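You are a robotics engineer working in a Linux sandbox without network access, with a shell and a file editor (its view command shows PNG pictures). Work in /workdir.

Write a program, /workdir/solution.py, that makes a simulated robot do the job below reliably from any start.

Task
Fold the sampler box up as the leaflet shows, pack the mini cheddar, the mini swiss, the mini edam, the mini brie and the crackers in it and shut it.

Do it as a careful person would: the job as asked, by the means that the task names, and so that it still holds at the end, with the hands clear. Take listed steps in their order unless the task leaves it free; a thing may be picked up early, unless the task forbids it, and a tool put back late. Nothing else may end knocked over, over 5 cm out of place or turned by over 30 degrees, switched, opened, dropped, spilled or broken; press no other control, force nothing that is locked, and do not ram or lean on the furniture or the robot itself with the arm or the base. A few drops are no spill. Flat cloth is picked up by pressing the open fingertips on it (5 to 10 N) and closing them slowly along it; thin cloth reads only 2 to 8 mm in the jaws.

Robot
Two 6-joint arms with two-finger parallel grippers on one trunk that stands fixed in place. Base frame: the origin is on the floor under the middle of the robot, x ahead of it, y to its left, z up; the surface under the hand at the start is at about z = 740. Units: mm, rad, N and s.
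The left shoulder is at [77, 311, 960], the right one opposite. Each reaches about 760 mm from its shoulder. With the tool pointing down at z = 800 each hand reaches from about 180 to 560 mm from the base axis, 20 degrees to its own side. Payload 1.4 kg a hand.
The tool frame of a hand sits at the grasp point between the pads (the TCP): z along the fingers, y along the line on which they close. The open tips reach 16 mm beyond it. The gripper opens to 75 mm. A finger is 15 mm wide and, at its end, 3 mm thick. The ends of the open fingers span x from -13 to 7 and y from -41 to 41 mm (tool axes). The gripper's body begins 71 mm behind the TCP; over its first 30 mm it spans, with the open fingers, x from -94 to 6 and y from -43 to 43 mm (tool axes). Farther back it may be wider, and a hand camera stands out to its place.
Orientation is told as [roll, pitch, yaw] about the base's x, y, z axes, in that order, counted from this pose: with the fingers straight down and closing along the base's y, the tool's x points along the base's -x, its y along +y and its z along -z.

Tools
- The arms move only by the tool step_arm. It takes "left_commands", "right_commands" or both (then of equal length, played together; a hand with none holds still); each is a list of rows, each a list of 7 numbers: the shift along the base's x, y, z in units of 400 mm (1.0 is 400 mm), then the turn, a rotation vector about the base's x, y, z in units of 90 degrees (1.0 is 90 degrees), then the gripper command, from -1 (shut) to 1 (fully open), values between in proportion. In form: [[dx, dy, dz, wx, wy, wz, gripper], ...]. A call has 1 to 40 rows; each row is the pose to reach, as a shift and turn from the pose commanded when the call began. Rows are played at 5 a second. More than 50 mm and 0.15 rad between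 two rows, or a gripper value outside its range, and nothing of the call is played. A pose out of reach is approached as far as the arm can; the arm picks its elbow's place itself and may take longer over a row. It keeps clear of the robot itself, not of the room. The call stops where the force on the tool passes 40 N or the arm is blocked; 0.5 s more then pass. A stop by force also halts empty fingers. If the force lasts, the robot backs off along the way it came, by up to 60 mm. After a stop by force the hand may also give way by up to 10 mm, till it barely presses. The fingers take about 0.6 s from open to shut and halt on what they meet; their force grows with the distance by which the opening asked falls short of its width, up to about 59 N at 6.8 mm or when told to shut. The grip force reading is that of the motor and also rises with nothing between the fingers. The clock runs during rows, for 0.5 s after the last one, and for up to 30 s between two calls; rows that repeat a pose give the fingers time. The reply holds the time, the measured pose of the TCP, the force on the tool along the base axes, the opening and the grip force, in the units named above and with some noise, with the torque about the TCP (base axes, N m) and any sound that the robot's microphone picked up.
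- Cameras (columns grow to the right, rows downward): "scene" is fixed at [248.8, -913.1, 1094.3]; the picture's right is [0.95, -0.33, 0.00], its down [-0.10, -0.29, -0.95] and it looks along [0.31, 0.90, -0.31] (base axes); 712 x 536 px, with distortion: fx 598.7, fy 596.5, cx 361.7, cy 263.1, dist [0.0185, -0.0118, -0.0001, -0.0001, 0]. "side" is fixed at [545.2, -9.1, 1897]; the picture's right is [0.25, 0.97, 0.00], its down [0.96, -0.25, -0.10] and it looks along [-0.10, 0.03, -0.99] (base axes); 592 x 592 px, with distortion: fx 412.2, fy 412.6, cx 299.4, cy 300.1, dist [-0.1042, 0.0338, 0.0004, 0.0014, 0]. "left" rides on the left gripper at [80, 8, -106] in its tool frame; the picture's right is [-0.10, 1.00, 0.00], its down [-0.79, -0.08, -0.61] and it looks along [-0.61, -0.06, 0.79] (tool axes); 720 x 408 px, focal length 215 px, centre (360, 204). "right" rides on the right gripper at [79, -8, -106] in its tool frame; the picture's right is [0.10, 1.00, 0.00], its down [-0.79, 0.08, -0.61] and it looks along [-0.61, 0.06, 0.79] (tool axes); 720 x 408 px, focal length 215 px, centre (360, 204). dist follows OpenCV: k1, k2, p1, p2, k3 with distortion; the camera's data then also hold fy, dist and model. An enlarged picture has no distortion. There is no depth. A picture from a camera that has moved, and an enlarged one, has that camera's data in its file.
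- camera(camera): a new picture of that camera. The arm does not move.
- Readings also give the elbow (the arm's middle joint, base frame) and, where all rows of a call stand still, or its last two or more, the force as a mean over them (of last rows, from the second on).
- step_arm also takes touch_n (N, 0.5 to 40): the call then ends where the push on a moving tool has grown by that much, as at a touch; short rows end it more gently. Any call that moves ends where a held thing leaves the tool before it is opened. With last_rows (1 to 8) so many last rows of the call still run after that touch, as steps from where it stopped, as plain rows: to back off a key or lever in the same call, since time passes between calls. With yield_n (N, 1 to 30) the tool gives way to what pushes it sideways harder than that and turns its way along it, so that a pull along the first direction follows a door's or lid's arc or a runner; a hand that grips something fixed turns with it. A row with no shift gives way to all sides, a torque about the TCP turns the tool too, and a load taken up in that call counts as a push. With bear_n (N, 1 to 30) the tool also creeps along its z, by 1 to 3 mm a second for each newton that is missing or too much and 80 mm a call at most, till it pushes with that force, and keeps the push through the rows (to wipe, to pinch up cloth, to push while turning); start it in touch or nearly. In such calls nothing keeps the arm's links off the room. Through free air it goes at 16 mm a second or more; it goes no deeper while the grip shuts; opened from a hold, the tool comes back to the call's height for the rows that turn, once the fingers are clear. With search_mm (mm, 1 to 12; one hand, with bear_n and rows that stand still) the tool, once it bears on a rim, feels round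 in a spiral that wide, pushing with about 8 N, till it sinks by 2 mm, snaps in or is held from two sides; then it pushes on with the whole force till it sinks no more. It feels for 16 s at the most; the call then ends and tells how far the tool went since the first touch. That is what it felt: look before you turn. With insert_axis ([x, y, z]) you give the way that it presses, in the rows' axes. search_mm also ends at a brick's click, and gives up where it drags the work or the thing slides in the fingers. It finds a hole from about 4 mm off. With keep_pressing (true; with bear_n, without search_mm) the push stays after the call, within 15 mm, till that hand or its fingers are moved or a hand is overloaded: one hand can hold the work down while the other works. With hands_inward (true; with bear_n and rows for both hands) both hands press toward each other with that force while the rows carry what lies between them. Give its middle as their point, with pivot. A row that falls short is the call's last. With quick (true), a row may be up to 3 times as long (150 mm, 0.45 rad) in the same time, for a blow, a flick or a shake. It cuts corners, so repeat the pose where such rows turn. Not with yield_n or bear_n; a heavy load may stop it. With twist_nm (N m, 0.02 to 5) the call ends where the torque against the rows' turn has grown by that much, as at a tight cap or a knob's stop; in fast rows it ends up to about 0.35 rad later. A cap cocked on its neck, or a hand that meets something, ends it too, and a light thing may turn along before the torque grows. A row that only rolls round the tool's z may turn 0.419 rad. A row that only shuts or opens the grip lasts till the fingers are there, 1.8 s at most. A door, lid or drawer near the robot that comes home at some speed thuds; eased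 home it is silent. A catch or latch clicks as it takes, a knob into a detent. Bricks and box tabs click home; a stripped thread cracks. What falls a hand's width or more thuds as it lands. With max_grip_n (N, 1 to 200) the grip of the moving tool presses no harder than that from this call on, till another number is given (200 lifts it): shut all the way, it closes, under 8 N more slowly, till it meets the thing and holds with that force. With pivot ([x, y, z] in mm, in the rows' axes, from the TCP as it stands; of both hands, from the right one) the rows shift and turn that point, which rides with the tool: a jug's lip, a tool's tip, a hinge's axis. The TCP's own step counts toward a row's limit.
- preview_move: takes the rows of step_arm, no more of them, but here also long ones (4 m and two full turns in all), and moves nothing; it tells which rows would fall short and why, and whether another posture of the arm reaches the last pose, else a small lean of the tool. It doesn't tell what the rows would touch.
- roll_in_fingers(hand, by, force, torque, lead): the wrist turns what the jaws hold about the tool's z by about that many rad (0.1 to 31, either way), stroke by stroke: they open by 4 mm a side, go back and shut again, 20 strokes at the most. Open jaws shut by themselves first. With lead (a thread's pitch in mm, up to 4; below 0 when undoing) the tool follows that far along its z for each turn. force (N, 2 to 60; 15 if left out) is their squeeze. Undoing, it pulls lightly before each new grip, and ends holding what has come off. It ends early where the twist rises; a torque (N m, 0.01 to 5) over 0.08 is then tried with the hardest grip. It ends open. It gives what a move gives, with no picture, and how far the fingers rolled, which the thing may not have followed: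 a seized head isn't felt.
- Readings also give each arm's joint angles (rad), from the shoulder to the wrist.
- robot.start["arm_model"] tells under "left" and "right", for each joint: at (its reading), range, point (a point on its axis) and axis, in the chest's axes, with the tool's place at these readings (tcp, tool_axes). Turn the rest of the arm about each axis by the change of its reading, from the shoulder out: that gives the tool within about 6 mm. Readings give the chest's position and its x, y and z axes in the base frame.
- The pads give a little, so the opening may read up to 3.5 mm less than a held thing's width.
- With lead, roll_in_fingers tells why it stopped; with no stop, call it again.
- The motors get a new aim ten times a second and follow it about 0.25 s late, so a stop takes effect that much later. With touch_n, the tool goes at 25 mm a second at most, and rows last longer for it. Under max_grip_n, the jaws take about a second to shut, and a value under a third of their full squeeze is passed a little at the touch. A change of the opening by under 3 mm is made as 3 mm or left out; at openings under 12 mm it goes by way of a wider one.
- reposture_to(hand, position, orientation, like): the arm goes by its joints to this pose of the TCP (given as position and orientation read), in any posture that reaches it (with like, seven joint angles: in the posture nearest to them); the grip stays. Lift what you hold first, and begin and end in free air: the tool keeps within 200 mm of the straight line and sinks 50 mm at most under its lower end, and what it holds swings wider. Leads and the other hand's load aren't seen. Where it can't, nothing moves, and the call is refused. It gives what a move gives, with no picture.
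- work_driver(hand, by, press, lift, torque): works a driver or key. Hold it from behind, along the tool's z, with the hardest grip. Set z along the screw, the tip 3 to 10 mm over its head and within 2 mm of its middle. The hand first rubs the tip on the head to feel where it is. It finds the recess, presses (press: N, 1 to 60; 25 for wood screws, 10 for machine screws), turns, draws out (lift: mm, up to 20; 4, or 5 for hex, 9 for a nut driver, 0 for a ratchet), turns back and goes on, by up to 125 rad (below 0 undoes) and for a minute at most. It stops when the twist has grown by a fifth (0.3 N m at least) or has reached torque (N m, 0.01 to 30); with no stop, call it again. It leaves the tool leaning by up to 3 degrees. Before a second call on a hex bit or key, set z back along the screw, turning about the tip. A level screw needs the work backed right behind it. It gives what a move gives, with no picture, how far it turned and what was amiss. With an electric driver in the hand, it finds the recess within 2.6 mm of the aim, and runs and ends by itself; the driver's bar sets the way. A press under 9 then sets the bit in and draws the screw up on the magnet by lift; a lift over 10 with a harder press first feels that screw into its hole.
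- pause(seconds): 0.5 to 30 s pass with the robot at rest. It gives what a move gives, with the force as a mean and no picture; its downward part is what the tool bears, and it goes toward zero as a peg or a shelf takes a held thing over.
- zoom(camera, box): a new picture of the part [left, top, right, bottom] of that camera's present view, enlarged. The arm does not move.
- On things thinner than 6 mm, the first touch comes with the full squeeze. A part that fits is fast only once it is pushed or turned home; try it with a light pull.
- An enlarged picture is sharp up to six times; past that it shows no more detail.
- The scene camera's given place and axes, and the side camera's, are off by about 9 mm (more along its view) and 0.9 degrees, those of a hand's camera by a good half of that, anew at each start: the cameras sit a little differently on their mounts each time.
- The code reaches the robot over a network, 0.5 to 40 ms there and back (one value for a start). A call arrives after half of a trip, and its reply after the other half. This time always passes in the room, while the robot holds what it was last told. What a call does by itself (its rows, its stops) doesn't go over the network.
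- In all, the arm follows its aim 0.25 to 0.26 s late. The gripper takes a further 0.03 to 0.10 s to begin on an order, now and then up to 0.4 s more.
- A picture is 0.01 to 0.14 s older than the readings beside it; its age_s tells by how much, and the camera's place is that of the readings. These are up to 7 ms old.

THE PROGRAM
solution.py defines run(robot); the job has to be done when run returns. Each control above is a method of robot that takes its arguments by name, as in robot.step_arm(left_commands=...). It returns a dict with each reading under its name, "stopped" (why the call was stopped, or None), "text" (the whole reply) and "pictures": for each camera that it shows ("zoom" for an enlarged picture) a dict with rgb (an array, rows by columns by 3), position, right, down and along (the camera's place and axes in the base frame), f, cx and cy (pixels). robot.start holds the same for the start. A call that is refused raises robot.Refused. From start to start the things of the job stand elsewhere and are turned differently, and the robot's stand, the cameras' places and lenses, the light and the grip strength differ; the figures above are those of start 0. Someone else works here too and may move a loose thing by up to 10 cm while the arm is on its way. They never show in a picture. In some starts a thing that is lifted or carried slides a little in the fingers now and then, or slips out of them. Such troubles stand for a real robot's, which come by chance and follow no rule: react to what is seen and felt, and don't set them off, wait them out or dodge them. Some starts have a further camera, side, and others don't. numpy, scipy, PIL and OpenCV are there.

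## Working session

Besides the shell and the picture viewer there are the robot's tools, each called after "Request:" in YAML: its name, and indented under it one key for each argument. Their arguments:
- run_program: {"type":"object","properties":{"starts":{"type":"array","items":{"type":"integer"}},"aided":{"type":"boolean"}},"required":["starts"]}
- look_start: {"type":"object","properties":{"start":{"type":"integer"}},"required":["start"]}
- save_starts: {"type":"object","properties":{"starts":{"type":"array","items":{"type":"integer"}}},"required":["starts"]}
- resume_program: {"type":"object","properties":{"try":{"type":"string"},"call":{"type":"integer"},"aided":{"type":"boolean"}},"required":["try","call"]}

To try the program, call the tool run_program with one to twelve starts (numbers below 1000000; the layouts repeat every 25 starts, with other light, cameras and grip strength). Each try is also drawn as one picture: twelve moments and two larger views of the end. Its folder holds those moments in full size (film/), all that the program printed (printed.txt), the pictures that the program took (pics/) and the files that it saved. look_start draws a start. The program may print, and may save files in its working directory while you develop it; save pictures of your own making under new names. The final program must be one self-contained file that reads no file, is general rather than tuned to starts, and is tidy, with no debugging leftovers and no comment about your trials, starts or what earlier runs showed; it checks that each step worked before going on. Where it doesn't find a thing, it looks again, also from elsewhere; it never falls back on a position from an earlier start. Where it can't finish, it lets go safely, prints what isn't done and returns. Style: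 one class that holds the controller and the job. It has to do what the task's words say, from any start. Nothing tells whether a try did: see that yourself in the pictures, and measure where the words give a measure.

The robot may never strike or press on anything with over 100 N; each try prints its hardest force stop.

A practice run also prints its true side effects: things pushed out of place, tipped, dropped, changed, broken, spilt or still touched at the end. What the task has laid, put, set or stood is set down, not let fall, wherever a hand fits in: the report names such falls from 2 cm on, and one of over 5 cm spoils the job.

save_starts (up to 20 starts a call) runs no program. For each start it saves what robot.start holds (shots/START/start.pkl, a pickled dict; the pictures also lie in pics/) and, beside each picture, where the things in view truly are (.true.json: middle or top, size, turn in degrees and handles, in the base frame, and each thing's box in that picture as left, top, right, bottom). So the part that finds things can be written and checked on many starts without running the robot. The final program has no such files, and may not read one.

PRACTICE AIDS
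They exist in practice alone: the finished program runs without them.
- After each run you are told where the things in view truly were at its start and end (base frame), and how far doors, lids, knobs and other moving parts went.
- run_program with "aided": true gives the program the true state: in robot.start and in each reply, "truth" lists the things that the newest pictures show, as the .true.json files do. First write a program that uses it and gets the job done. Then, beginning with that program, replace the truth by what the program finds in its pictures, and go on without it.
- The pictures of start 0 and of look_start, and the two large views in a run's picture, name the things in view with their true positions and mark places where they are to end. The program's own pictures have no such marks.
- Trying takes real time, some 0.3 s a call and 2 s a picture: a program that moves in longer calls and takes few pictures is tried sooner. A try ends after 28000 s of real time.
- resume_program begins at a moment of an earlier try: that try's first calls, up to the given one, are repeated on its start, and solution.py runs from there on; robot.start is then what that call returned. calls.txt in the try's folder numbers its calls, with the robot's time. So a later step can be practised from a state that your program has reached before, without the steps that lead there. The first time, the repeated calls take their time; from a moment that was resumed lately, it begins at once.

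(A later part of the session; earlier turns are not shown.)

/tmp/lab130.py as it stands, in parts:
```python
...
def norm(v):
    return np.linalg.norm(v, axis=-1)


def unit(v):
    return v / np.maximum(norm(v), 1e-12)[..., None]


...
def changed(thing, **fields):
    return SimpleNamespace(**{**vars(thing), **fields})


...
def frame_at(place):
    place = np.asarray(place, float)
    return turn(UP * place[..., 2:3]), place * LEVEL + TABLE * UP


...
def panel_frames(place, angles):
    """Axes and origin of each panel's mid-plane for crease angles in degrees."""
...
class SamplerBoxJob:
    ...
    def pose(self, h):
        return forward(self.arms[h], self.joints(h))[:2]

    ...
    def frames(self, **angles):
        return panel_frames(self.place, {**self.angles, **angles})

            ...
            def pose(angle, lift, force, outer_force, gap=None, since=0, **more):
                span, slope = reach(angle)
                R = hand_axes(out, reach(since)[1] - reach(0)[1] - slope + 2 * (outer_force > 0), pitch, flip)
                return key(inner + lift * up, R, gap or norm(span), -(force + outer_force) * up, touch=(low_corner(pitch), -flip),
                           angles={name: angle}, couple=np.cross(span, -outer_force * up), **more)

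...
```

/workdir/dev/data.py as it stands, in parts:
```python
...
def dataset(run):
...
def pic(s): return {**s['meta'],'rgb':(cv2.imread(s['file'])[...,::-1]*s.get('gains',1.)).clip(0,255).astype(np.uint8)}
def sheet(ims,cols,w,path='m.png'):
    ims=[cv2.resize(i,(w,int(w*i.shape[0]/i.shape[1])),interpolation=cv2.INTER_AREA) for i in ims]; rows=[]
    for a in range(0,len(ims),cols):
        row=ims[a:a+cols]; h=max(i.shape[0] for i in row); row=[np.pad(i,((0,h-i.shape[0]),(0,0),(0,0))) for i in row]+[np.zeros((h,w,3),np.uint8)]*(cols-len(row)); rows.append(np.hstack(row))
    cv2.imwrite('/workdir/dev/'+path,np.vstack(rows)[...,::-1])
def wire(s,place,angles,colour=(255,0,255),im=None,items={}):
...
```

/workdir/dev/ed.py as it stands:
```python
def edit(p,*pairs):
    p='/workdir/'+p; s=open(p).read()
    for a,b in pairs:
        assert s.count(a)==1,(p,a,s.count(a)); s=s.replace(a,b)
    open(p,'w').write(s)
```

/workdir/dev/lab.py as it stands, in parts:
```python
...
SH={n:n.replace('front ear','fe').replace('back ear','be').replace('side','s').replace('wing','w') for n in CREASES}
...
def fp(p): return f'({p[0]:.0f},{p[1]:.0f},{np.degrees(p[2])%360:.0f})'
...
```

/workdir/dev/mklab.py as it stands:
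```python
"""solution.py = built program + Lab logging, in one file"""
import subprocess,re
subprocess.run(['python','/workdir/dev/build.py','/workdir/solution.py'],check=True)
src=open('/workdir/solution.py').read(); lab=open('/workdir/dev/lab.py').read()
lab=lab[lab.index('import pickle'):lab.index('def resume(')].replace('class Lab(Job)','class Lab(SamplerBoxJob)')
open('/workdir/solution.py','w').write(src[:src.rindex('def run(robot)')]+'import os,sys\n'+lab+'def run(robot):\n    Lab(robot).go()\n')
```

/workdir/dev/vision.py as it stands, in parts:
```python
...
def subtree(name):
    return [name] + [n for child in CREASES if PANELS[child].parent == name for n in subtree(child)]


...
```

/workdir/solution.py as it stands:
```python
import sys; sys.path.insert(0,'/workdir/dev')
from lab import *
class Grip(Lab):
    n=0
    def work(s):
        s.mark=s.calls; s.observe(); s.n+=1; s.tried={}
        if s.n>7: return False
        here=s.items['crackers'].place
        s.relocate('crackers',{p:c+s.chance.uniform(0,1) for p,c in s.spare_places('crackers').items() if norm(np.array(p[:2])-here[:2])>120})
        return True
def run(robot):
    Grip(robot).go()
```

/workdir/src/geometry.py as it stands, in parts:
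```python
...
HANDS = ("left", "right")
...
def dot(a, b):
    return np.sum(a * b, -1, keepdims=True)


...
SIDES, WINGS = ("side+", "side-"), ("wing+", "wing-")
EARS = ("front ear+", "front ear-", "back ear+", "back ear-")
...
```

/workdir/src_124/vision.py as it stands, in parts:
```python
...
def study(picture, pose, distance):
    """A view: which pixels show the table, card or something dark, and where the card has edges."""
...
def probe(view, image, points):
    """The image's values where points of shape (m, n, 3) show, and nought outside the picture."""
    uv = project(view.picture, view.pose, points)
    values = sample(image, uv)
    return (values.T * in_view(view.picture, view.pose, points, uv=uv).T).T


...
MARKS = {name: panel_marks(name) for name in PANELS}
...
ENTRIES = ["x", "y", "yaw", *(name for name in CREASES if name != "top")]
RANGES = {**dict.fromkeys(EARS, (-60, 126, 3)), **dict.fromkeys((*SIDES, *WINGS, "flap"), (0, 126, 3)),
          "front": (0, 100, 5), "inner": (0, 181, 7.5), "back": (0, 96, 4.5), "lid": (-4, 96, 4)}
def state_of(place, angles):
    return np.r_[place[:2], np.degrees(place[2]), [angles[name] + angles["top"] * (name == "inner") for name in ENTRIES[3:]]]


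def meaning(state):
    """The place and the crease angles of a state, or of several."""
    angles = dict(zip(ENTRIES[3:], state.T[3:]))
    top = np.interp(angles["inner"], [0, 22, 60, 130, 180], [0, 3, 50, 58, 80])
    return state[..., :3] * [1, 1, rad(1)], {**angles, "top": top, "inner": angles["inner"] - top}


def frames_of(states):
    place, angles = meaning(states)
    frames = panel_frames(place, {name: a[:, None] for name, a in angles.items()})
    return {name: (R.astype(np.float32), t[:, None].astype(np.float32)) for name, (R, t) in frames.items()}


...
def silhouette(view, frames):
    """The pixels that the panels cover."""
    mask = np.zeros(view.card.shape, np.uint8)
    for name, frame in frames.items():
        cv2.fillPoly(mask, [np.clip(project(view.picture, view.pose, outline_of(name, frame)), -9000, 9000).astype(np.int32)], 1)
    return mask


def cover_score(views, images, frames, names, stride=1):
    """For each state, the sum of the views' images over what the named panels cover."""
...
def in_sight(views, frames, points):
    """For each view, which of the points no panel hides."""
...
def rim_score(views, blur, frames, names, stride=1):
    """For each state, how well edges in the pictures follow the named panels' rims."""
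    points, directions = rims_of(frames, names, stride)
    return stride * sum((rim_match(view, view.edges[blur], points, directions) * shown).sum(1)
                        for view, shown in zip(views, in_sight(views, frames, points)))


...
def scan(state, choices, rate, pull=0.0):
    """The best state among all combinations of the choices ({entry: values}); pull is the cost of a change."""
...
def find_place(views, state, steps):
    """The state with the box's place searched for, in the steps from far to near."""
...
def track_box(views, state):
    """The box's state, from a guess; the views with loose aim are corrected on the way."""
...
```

```bash
cd /workdir; sed -n 225,320p src/vision.py; cat dev/data.py | cut -c1-220; sed -n 95,142p src/sight.py
```

```text
MARKS = {name: panel_marks(name) for name in PANELS}
BOUNDS = np.array([[panel.outline.min(0) + 1, panel.outline.max(0) - 1] for panel in PANELS.values()])
ENTRIES = ["x", "y", "yaw", *(name for name in CREASES if name != "top")]
RANGES = {**dict.fromkeys(EARS, (-60, 126, 3)), **dict.fromkeys((*SIDES, *WINGS, "flap"), (0, 126, 3)),
          "front": (0, 100, 5), "inner": (0, 181, 7.5), "back": (0, 96, 4.5), "lid": (-4, 96, 4)}


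def state_of(place, angles):
    return np.r_[place[:2], np.degrees(place[2]), [angles[name] + angles["top"] * (name == "inner") for name in ENTRIES[3:]]]


def meaning(state):
    """The place and the crease angles of a state, or of several."""
    angles = dict(zip(ENTRIES[3:], state.T[3:]))
    top = np.interp(angles["inner"], [0, 22, 60, 130, 180], [0, 3, 50, 58, 80])
    return state[..., :3] * [1, 1, rad(1)], {**angles, "top": top, "inner": angles["inner"] - top}


def frames_of(states):
    place, angles = meaning(states)
    frames = panel_frames(place, {name: a[:, None] for name, a in angles.items()})
    return {name: (R.astype(np.float32), t[:, None].astype(np.float32)) for name, (R, t) in frames.items()}


def outline_of(name, frame):
    return frame[1] + np.pad(PANELS[name].outline, ((0, 0), (0, 1))) @ np.swapaxes(frame[0], -1, -2)


def silhouette(view, frames):
    """The pixels that the panels cover."""
    mask = np.zeros(view.card.shape, np.uint8)
    for name, frame in frames.items():
        cv2.fillPoly(mask, [np.clip(project(view.picture, view.pose, outline_of(name, frame)), -9000, 9000).astype(np.int32)], 1)
    return mask


def cover_score(views, images, frames, names, stride=1):
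    """For each state, the sum of the views' images over what the named panels cover."""
    score = 0
    for name in names:
        (R, t), marks = frames[name], MARKS[name]
        points = marks.faces[::stride] @ R.transpose(0, 2, 1) + t
        for view, image in zip(views, images):
            facing = np.abs(dot(unit(points.mean(1) - view.pose[1]), R[..., 2]))[:, 0]
            score = score + probe(view, image, points).sum(1) * (facing + 0.05) * marks.area * stride / 60
    return score


def rims_of(frames, names, stride=1):
    """For each state, points on the named panels' rims and the rims' directions."""
    return [np.concatenate([MARKS[name].rims[::stride, i:i + 3] @ frames[name][0].transpose(0, 2, 1) + (i == 0) * frames[name][1]
                            for name in names], 1) for i in (0, 3)]


def in_sight(views, frames, points):
    """For each view, which of the points no panel hides."""
    axes, origins = (np.stack(part, 1) for part in zip(*frames.values()))
    local = (points[:, None] - origins) @ axes
    for view in views:
        eye = (view.pose[1].astype(np.float32) - origins) @ axes
        share = local[..., 2] / (local[..., 2] - eye[..., 2] + 1e-6)
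        hidden = (share > 6e-4) & (share < 1)
        for i in (0, 1):
            spot = local[..., i] + share * (eye[..., i] - local[..., i])
            hidden &= (spot > BOUNDS[:, 0, i, None]) & (spot < BOUNDS[:, 1, i, None])
        yield ~hidden.any(1)


def rim_score(views, blur, frames, names, stride=1):
    """For each state, how well edges in the pictures follow the named panels' rims."""
    points, directions = rims_of(frames, names, stride)
    return stride * sum((rim_match(view, view.edges[blur], points, directions) * shown).sum(1)
                        for view, shown in zip(views, in_sight(views, frames, points)))


def rim_match(view, edges, points, directions):
    """How well an edge in the picture follows each piece of a rim."""
    uv = project(view.picture, view.pose, points)
    along = project(view.picture, view.pose, points + directions) - uv
    length = norm(along) + 1e-6
    (tx, ty), (xx, xy, yy, known) = np.moveaxis(along, -1, 0) / length, np.moveaxis(sample(edges, uv), -1, 0)
    across = ty * ty * xx - 2 * tx * ty * xy + tx * tx * yy
    weight = np.minimum(length * norm(points - view.pose[1]) / view.picture["f"], 1) * in_view(view.picture, view.pose, points, uv=uv)
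    return weight * (1.3 * across - 0.3 * (xx + yy) - 0.1 * known)


def scan(state, choices, rate, pull=0.0):
    """The best state among all combinations of the choices ({entry: values}); pull is the cost of a change."""
    states = np.tile(state, (1 + np.prod([len(values) for values in choices.values()]), 1))
    states[1:, [ENTRIES.index(name) for name in choices]] = list(product(*choices.values()))
    frames = frames_of(states)
    sunk = sum(np.maximum(TABLE - 2 - outline_of(name, frame)[..., 2].min(-1), 0) for name, frame in frames.items() if name not in EARS)
    bent = np.minimum(np.abs(states[:, 3:]), 2).sum(1)
    return states[(rate(frames) - pull * np.sqrt(np.abs(states - state)).sum(1) - 5 * sunk - 2 * bent).argmax()]

"""Recorded observations with their pictures."""
from lab import *
import json,functools
@functools.lru_cache(None)
def dataset(run):
    d=f'/workdir/runs/{run}' if '/' not in run else run
    fs=sorted(glob.glob(d+'/pics/*.json'),key=lambda f:int(os.path.basename(f).split('_')[0])); fs=[f for f in fs if 'true' not in f and not os.path.basename(f).startswith('000')]
    metas=[json.load(open(f)) for f in fs]; R=records(d+'/obs.pkl'); j=0
    for r in R:
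        for s in r['shots']:
            m=s['meta']
            k=next((k for k in range(j,len(fs)) if all(np.allclose(metas[k][q],m[q],atol=.06) for q in('f','cx','cy','position')) and abs(metas[k].get('age_s',0)-m.get('age_s',0))<.0011),None)
            s['file']=None if k is None else fs[k][:-4]+'png'
            if k is not None: j=k+1
    return R
def pic(s): return {**s['meta'],'rgb':(cv2.imread(s['file'])[...,::-1]*s.get('gains',1.)).clip(0,255).astype(np.uint8)}
def sheet(ims,cols,w,path='m.png'):
    ims=[cv2.resize(i,(w,int(w*i.shape[0]/i.shape[1])),interpolation=cv2.INTER_AREA) for i in ims]; rows=[]
    for a in range(0,len(ims),cols):
        row=ims[a:a+cols]; h=max(i.shape[0] for i in row); row=[np.pad(i,((0,h-i.shape[0]),(0,0),(0,0))) for i in row]+[np.zeros((h,w,3),np.uint8)]*(cols-len(row)); rows.append(np.hstack(row))
    cv2.imwrite('/workdir/dev/'+path,np.vstack(rows)[...,::-1])
def wire(s,place,angles,colour=(255,0,255),im=None,items={}):
    p=pic(s); im=p['rgb'] if im is None else im
    for n,(R,t) in panel_frames(place,angles).items():
        o=PANELS[n].outline; uv=project(p,s['pose'],t+np.c_[o,0*o[:,0]]@R.T)-.5
        cv2.polylines(im,[np.round(uv*16).astype(np.int32)],True,colour,1,cv2.LINE_AA,4)
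    for it in items.values():
        uv=project(p,s['pose'],item_corners(it,it.place))-.5
        cv2.polylines(im,[cv2.convexHull(np.round(uv*16).astype(np.int32))],True,colour,1,cv2.LINE_AA,4)
    return im
                p, tool = forward(arm, q + arm.offset)[:2]
                seen = spin @ (fit.t - origin) + origin + x[:3] * LEVEL
                out.append(root @ np.r_[p + tool @ t - seen, turn_of(tool @ R @ (spin @ fit.R).T)])
            return np.concatenate(out)

        while all(sum(sighting[0] == h for sighting in sightings) >= 4 for h in HANDS):
            roots = [np.linalg.cholesky(np.linalg.inv(scatter + 4 * np.linalg.inv(fit.information))).T for _, _, fit in sightings]
            result = least_squares(misfit, np.zeros(len(scales)), loss="soft_l1", f_scale=2.0)
            errors = norm(result.fun[len(scales):].reshape(-1, 6))
            if errors.max() < 7:
                x = result.x * scales
                self.place = self.place + x[:3]
                for h in HANDS:
                    self.arms[h], self.mounts[h] = unpack(x, h)
                    self.stands[h] = self.arms[h].stand
                return True
            del sightings[errors.argmax()]
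        return False

    # ---- watching

    def view(self, name, points=None):
        picture, pose = self.look(name, points)
        return changed(study(picture, pose, norm(pose[1] - frame_at(self.place)[1])), loose=name in HANDS)

    def view_of_goods(self, name, weight=1.0, points=None):
        view = self.view(name, points)
        balls = [hand_balls(*self.pose(h), self.gap(h)) if h == name else arm_balls(self.arms[h], self.joints(h)) for h in HANDS]
        hidden = hidden_by(view, [np.concatenate(part) for part in zip(*balls)], self.furniture)
        return SimpleNamespace(picture=view.picture, pose=view.pose, goods=item_evidence(view, self.frames(), hidden),
                               box=silhouette(view, self.frames()), weight=weight)

    def box_corners(self, margin=25.0):
        points = np.vstack([t + np.c_[PANELS[name].outline, np.zeros(len(PANELS[name].outline))] @ R.T for name, (R, t) in self.frames().items()])
        return np.vstack([points + margin * shift for shift in (AHEAD, -AHEAD, ACROSS, -ACROSS, UP)])

    def is_shut(self):
        return min(self.angles["back"], self.angles["lid"]) > 84

    def observe(self):
        """Stand by and see where the box and the goods are, and how far each crease is folded."""
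        self.stand_by()
        self.find_box()
        for name, spot in self.packed.items():
            self.items[name] = changed(self.items[name], place=placed_on(self.place, spot))
        if self.angles["lid"] < 20 or not self.packed:
            self.find_goods()
```

```bash
cd /workdir/dev; cat > t_tr.py <<'EOF'
from data import *
import vision
r=next(r for r in dataset('130_start426') if r['kind']=='observe')
place,angles=r['guess']; print(fp(place),fp(r['place']),r['truth'][0])
def views_of(r):
    return [changed(study({**pic(s),'rgb':pic(s)['rgb'].astype(np.float32)},s['pose'],norm(s['pose'][1]-frame_at(place)[1])),loose=s['cam'] in HANDS) for s in r['shots'][:4]]
V=views_of(r); st=state_of(place,angles); st=find_place(V,st,(30,15,8,4,2)); print(st)
moving=subtree('front'); others={n:f for n,f in panel_frames(*meaning(st)).items() if n not in moving}
for f,i in ((0,0),(25,180),(0,180),(5,0)):
    s=st.copy(); s[ENTRIES.index('front')]=f; s[ENTRIES.index('inner')]=i; fr=frames_of(s[None])
    print(f,i,[(round(float(cover_score([v],[v.card*(1.3-silhouette(v,others))-.3-.7*v.table],fr,moving,3)[0])),round(float(rim_score([v],3.,fr,moving,3)[0]))) for v in V])
print(track_box(V,state_of(place,angles)))
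sheet([wire(s,place,angles) for s in r['shots'][:4]]+[np.dstack([v.card*255,v.table*255,0*v.card]).clip(0,255).astype(np.uint8) for v in V],4,420)
EOF
python t_tr.py
```

```text
(478,110,172) (477,109,172) [477.8 109.8   3. ]
[477.8 109.8 171.7   0.    0.    0.    0.    0.    0.    0.    0.    0.    0.    0.    0.    0. ]
0 0 [(165, 46), (149, 73), (224, 65), (343, 143)]
25 180 [(268, 79), (215, 69), (144, 10), (341, 78)]
0 180 [(179, 44), (162, 33), (223, 39), (337, 83)]
5 0 [(150, 21), (117, 28), (213, 46), (335, 132)]
[477.3 109.3 171.7  24.  181.    0.    0.    1.    0.    1.    0.    0.    2.    0.    0.    1. ]
```

View /workdir/dev/m.png

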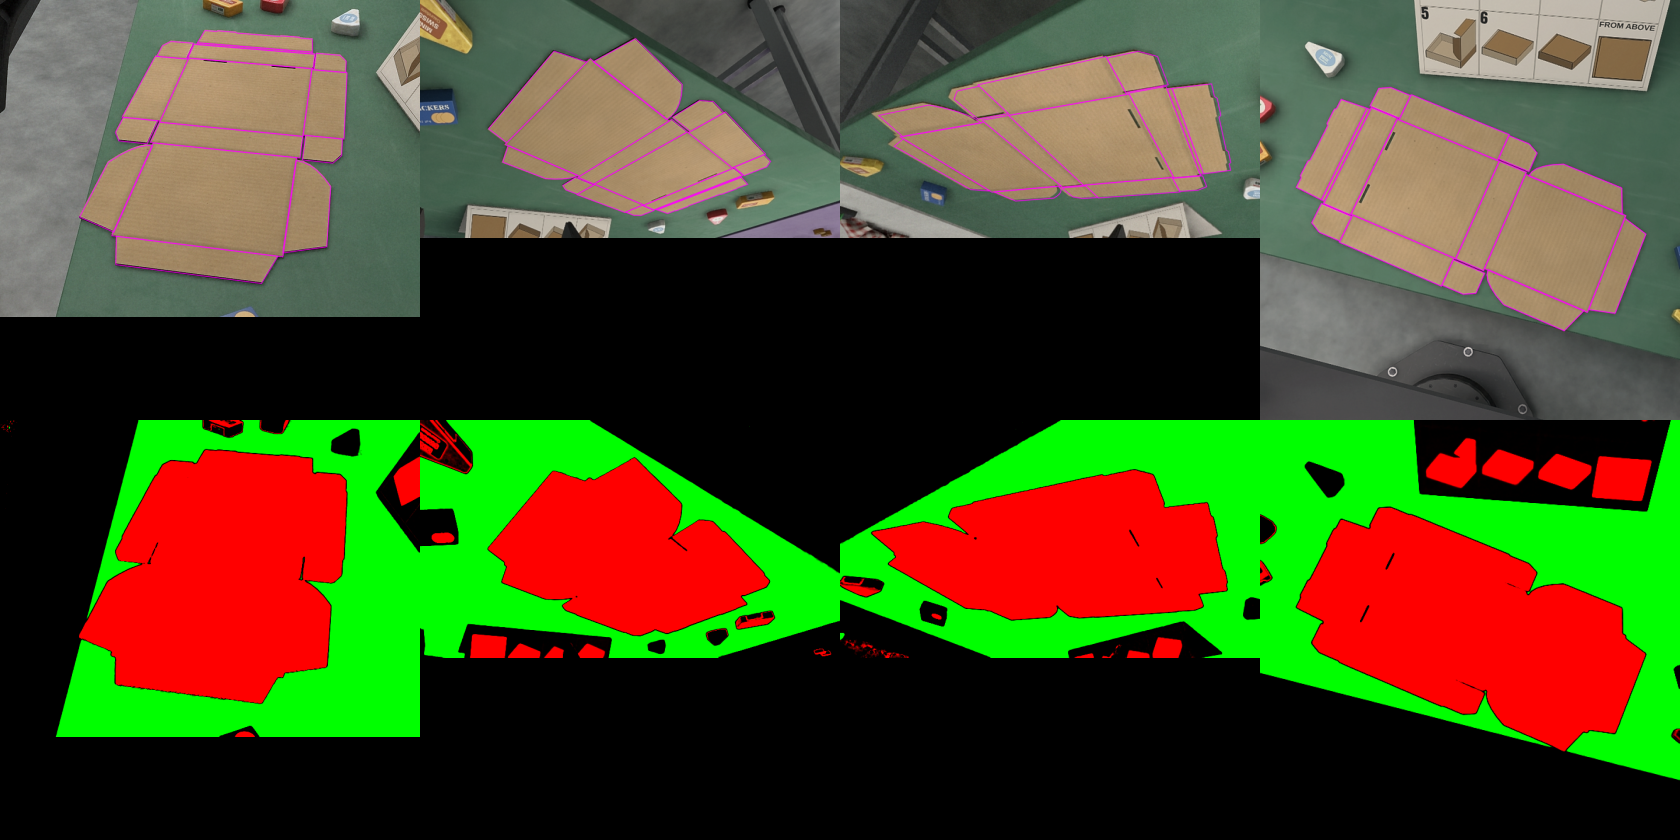

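```bash
cd /workdir/dev; grep -l track_box *.py; cat tk.py | cut -c1-240; ls -d ../runs/1[12]* | sed 's/_start.*//' | sort | uniq -c; du -sh ../runs; df -h /workdir | tail -1
```

```text
mem.py
t_tr.py
tk.py
"""Run the tracker over a recorded run, each time from the program's own prediction of what changed."""
from data import *
def views_of(r,cams=None):
    out=[]
    for s in r['shots']:
        if s['zoom'] and (cams is None or s['cam'] in cams):
            v=study(pic(s),s['pose'],norm(s['pose'][1]-frame_at(r['place'])[1])); v.loose=s['cam'] in HANDS; v.shot=s; out.append(v)
    return out
if __name__=='__main__':
  cams=os.environ.get('CAMS'); cams=cams and cams.split(',')
  for run in sys.argv[1:]:
    R=[r for r in dataset('/workdir/runs/'+run) if r['kind']=='observe']; last=dict.fromkeys(CREASES,0.); seen=dict(last); res=[]; E=[]; T=[]; PE=[]
    for r in R:
        guess={n:(r['angles'][n] if abs(r['angles'][n]-seen[n])>.01 else last[n]) for n in CREASES}; seen=r['seen']
        t=time.process_time(); vs=views_of(r,cams); st=track_box(vs,state_of(r['place'],guess)); T.append(time.process_time()-t)
        place,last=meaning(st); box,a,_=r['truth']; n=r['shots'][0]['n']; res.append((n,st,[v.picture['cx']-v.shot['meta']['cx'] for v in vs]))
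        a=dict(a)
        if 'inner' in a and 'top' in seen: a['inner']=a['inner']+seen['top']
        a.pop('top',None); [a.pop(e,None) for e in EARS[:2] if seen['front']>85]; err={k:st[ENTRIES.index(k)]-v for k,v in a.items()}; E+=[(k,e) for k,e in err.items() if abs(a[k])>3]
        pe=np.r_[place[:2]-box[:2],np.degrees(wrapped(place[2]-box[2]))]; PE.append(pe)
        bad={k:f'{a[k]:.0f}>{a[k]+e:.0f}' for k,e in err.items() if abs(e)>5}
        stale={k:f'{seen[k]:.0f}>{last[k]:.0f}' for k in CREASES if k not in a and k not in('top','inner') and abs(seen[k]-last[k])>7}
        if bad or np.abs(pe).max()>2.5 or (stale and os.environ.get('ST')): print(run[4:],n,pe if np.abs(pe).max()>2.5 else '',*[f'{SH[k]} {v}' for k,v in bad.items()],'| stale:' if os.environ.get('ST') else '',*[f'{SH[k]} {v}' for k,v in s
    pickle.dump(res,open(f'/tmp/tk_{run}.pkl','wb')); e=np.array([e for k,e in E]); PE=np.array(PE)
    print(run[4:],'n',len(R),'cpu %.1f'%np.mean(T),'angle med %.1f p90 %.1f'%(np.median(abs(e)),np.percentile(abs(e),90)),'place mean',PE.mean(0),'sd',PE.std(0),flush=True)
      1 ../runs/110
     10 ../runs/111
      1 ../runs/112
     10 ../runs/113
      6 ../runs/114
      1 ../runs/115
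      1 ../runs/116
      1 ../runs/117
     10 ../runs/118
      1 ../runs/124
     10 ../runs/125
      3 ../runs/126
      6 ../runs/127
      6 ../runs/128
      6 ../runs/129
35G	../runs
/dev/vda        252G   38G   44G  46% /
```

```bash
cd /workdir/dev; cat > tk2.py <<'EOF'
from data import *
import vision
def views_of(r,cams=None):
    shots=[s for s in r['shots'] if s['zoom']][-4:]
    return [changed(study({**pic(s),'rgb':pic(s)['rgb'].astype(np.float32)},s['pose'],norm(s['pose'][1]-frame_at(r['guess'][0])[1])),loose=s['cam'] in HANDS) for s in shots if cams is None or s['cam'] in cams]
old=vision.find_angles
def cover2(views, images, frames, names, stride=1):
    score = 0
    for name in names:
        (R, t), marks = frames[name], MARKS[name]
        points = marks.faces[::stride] @ R.transpose(0, 2, 1) + t
        for view, image, shown in zip(views, images, in_sight(views,frames,points)):
            facing = np.abs(dot(unit(points.mean(1) - view.pose[1]), R[..., 2]))[:, 0]
            score = score + (probe(view, image, points)*shown).sum(1) * (facing + 0.05) * marks.area * stride / 60
    return score
def new(views, state, names):
    moving, stride = subtree(names[0]), 2 * len(names) - 1
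    others = {name: frame for name, frame in panel_frames(*meaning(state)).items() if name not in moving}
    images = [view.card * (1.3 - silhouette(view, others)) - 0.3 - 0.7 * view.table for view in views]
    def rate(frames):
        return cover2(views, images, frames, moving, stride) + rim_score(views, 3.0, frames, moving, stride)
    return scan(state, {name: np.arange(*RANGES[name]) for name in names}, rate, 1.0)
cams=os.environ.get('CAMS'); cams=cams and cams.split(',')
for run in sys.argv[1:]:
    R=[r for r in dataset(run) if r['kind']=='observe']; T=[]
    for r in R:
        if any(s['file'] is None for s in r['shots']): continue
        g=state_of(*r['guess']); out=[]
        for f in (old,new):
            vision.find_angles=f; t=time.process_time(); out.append(track_box(views_of(r,cams),g)); T.append(time.process_time()-t)
        rec=state_of(r['place'],r['angles']); tr=r['truth'][1] if r['truth'] else {}
        d=[f"{SH.get(k,k)} guess {g[i]:.0f} old {out[0][i]:.0f} new {out[1][i]:.0f} rec {rec[i]:.0f}"+(f" true {tr[k]+(tr.get('top',0) if k=='inner' else 0):.0f}" if k in tr else '') for i,k in enumerate(ENTRIES) if abs(out[0][i]-out[1][i])>5]
        if d: print(run,r['shots'][0]['n'],' | '.join(d),flush=True)
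    print(run,len(R),'cpu',np.reshape(T,(-1,2)).mean(0),flush=True)
EOF
(timeout 560 python tk2.py 125_start426 125_start430 125_start442 > /tmp/a.txt 2>&1 &) ; timeout 560 python tk2.py 125_start431 125_start433 125_start446 > /tmp/b.txt 2>&1; sleep 5; cut -c1-200 /tmp/a.txt /tmp/b.txt
```

```text
125_start426 69 front guess 0 old 24 new 0 rec 24 | inner guess 0 old 181 new 0 rec 181
125_start426 112 front guess 24 old 24 new 0 rec 24 | inner guess 181 old 181 new 0 rec 181
125_start426 196 front guess 24 old 24 new 0 rec 24 | inner guess 181 old 181 new 0 rec 181
125_start426 239 front guess 24 old 24 new 0 rec 24 | inner guess 181 old 181 new 0 rec 181
125_start426 17 cpu [1.3 1.7]
125_start430 2787 front guess 90 old 99 new 91 rec 90 | inner guess 180 old 65 new 76 rec 180 | flap guess 90 old 64 new 76 rec 77
125_start430 46 cpu [1.2 1.6]
125_start442 48 cpu [1.2 1.5]
125_start431 46 cpu [1.3 1.7]
125_start433 1608 fe- guess 90 old 81 new 98 rec 90
125_start433 1785 inner guess 180 old 115 new 129 rec 180
125_start433 1873 inner guess 180 old 118 new 180 rec 180
125_start433 39 cpu [1.2 1.5]
125_start446 48 cpu [1.1 1.4]
```

```bash
cd /workdir; grep -n "in_sight(views, frames, points)" src/vision.py; python - <<'EOF'
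import sys; sys.path.insert(0,'dev')
from ed import edit
s=open('src/vision.py').read()
if 'for view, image in zip(views, images):\n            facing' in s:
    edit('src/vision.py',
    ('over what the named panels cover."""','over what shows of the named panels."""'),
    ('        for view, image in zip(views, images):\n            facing','        for view, image, shown in zip(views, images, in_sight(views, frames, points)):\n            facing'),
    ('probe(view, image, points).sum(1) * (facing','(probe(view, image, points) * shown).sum(1) * (facing'))
EOF
grep -n "def cover_score" -A11 src/vision.py
cd dev; cat > tk3.py <<'EOF'
from data import *
def views_of(r,cams=None):
    shots=[s for s in r['shots'] if s['zoom']][-4:]
    return [changed(study({**pic(s),'rgb':pic(s)['rgb'].astype(np.float32)},s['pose'],norm(s['pose'][1]-frame_at(r['guess'][0])[1])),loose=s['cam'] in HANDS) for s in shots if cams is None or s['cam'] in cams]
cams=os.environ.get('CAMS'); cams=cams and cams.split(',')
for run in sys.argv[1:]:
    R=[r for r in dataset(run) if r['kind']=='observe']; T=[]
    for r in R:
        if any(s['file'] is None for s in r['shots']): continue
        g=state_of(*r['guess']); t=time.process_time(); out=track_box(views_of(r,cams),g); T.append(time.process_time()-t)
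        rec=state_of(r['place'],r['angles']); latched=r['angles']['front']==90 and r['angles']['inner']==100
        d=[f"{SH.get(k,k)} guess {g[i]:.0f} new {out[i]:.0f} rec {rec[i]:.0f}" for i,k in enumerate(ENTRIES) if abs(out[i]-rec[i])>(2.5 if i<3 else 6) and not (latched and (k in('inner',*EARS[:2],*SIDES) or k=='front' and out[i]>82))]
        if d: print(run,r['shots'][0]['n'],' | '.join(d),flush=True)
    print(run,len(R),'cpu %.1f'%np.mean(T),flush=True)
EOF
(timeout 540 python tk3.py 125_start426 125_start430 125_start442 125_start425 125_start428 > /tmp/a.txt 2>&1 &) ; timeout 540 python tk3.py 125_start431 125_start433 125_start446 125_start434 125_start435 > /tmp/b.txt 2>&1; sleep 10; cut -c1-200 /tmp/a.txt /tmp/b.txt
```

```text
280:def in_sight(views, frames, points):
298:                        for view, shown in zip(views, in_sight(views, frames, points)))
262:def cover_score(views, images, frames, names, stride=1):
263-    """For each state, the sum of the views' images over what shows of the named panels."""
264-    score = 0
265-    for name in names:
266-        (R, t), marks = frames[name], MARKS[name]
267-        points = marks.faces[::stride] @ R.transpose(0, 2, 1) + t
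268-        for view, image, shown in zip(views, images, in_sight(views, frames, points)):
269-            facing = np.abs(dot(unit(points.mean(1) - view.pose[1]), R[..., 2]))[:, 0]
270-            score = score + (probe(view, image, points) * shown).sum(1) * (facing + 0.05) * marks.area * stride / 60
271-    return score
272-
273-
125_start426 69 front guess 0 new 0 rec 24 | inner guess 0 new 0 rec 181
125_start426 112 front guess 24 new 0 rec 24 | inner guess 181 new 0 rec 181
125_start426 196 front guess 24 new 0 rec 24 | inner guess 181 new 0 rec 181
125_start426 239 front guess 24 new 0 rec 24 | inner guess 181 new 0 rec 181
125_start426 17 cpu 1.9
125_start430 46 cpu 1.8
125_start442 2726 flap guess 90 new 70 rec 80
125_start442 48 cpu 1.8
125_start425 69 front guess 0 new 1 rec 28 | inner guess 0 new 0 rec 181
125_start425 112 front guess 28 new 1 rec 28 | inner guess 181 new 0 rec 181
125_start425 202 front guess 28 new 0 rec 28 | inner guess 181 new 0 rec 181
125_start425 217 front guess 28 new 1 rec 28 | inner guess 181 new 0 rec 181
125_start425 232 front guess 28 new 0 rec 27 | inner guess 181 new 0 rec 181
125_start425 279 front guess 27 new 0 rec 28 | inner guess 181 new 0 rec 181
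125_start425 308 front guess 28 new 0 rec 26 | inner guess 181 new 0 rec 181
125_start425 353 front guess 26 new 1 rec 26 | inner guess 181 new 0 rec 181
125_start425 453 front guess 26 new 0 rec 26 | inner guess 181 new 0 rec 181
125_start425 47 cpu 1.9
125_start428 50 cpu 1.7
125_start431 46 cpu 1.9
125_start433 39 cpu 1.7
125_start446 48 cpu 1.9
125_start434 44 cpu 1.9
125_start435 2717 flap guess 90 new 78 rec 91
125_start435 50 cpu 1.6
```

```bash
cd /workdir; cp -r src src_131; python dev/mklab.py; python -c "import ast;ast.parse(open('solution.py').read())"; cd dev; timeout 300 python dry.py 3 2>&1 | tail -4 | cut -c1-200
```

```text
2557 lines
3 67s 36 l f [move swiss 2.5] [move cheddar 5.0] → l f → f f → f f [move brie 2.8] → l → r c r p l f l f l f r f → p p p p p [shut lid 0.8]
```

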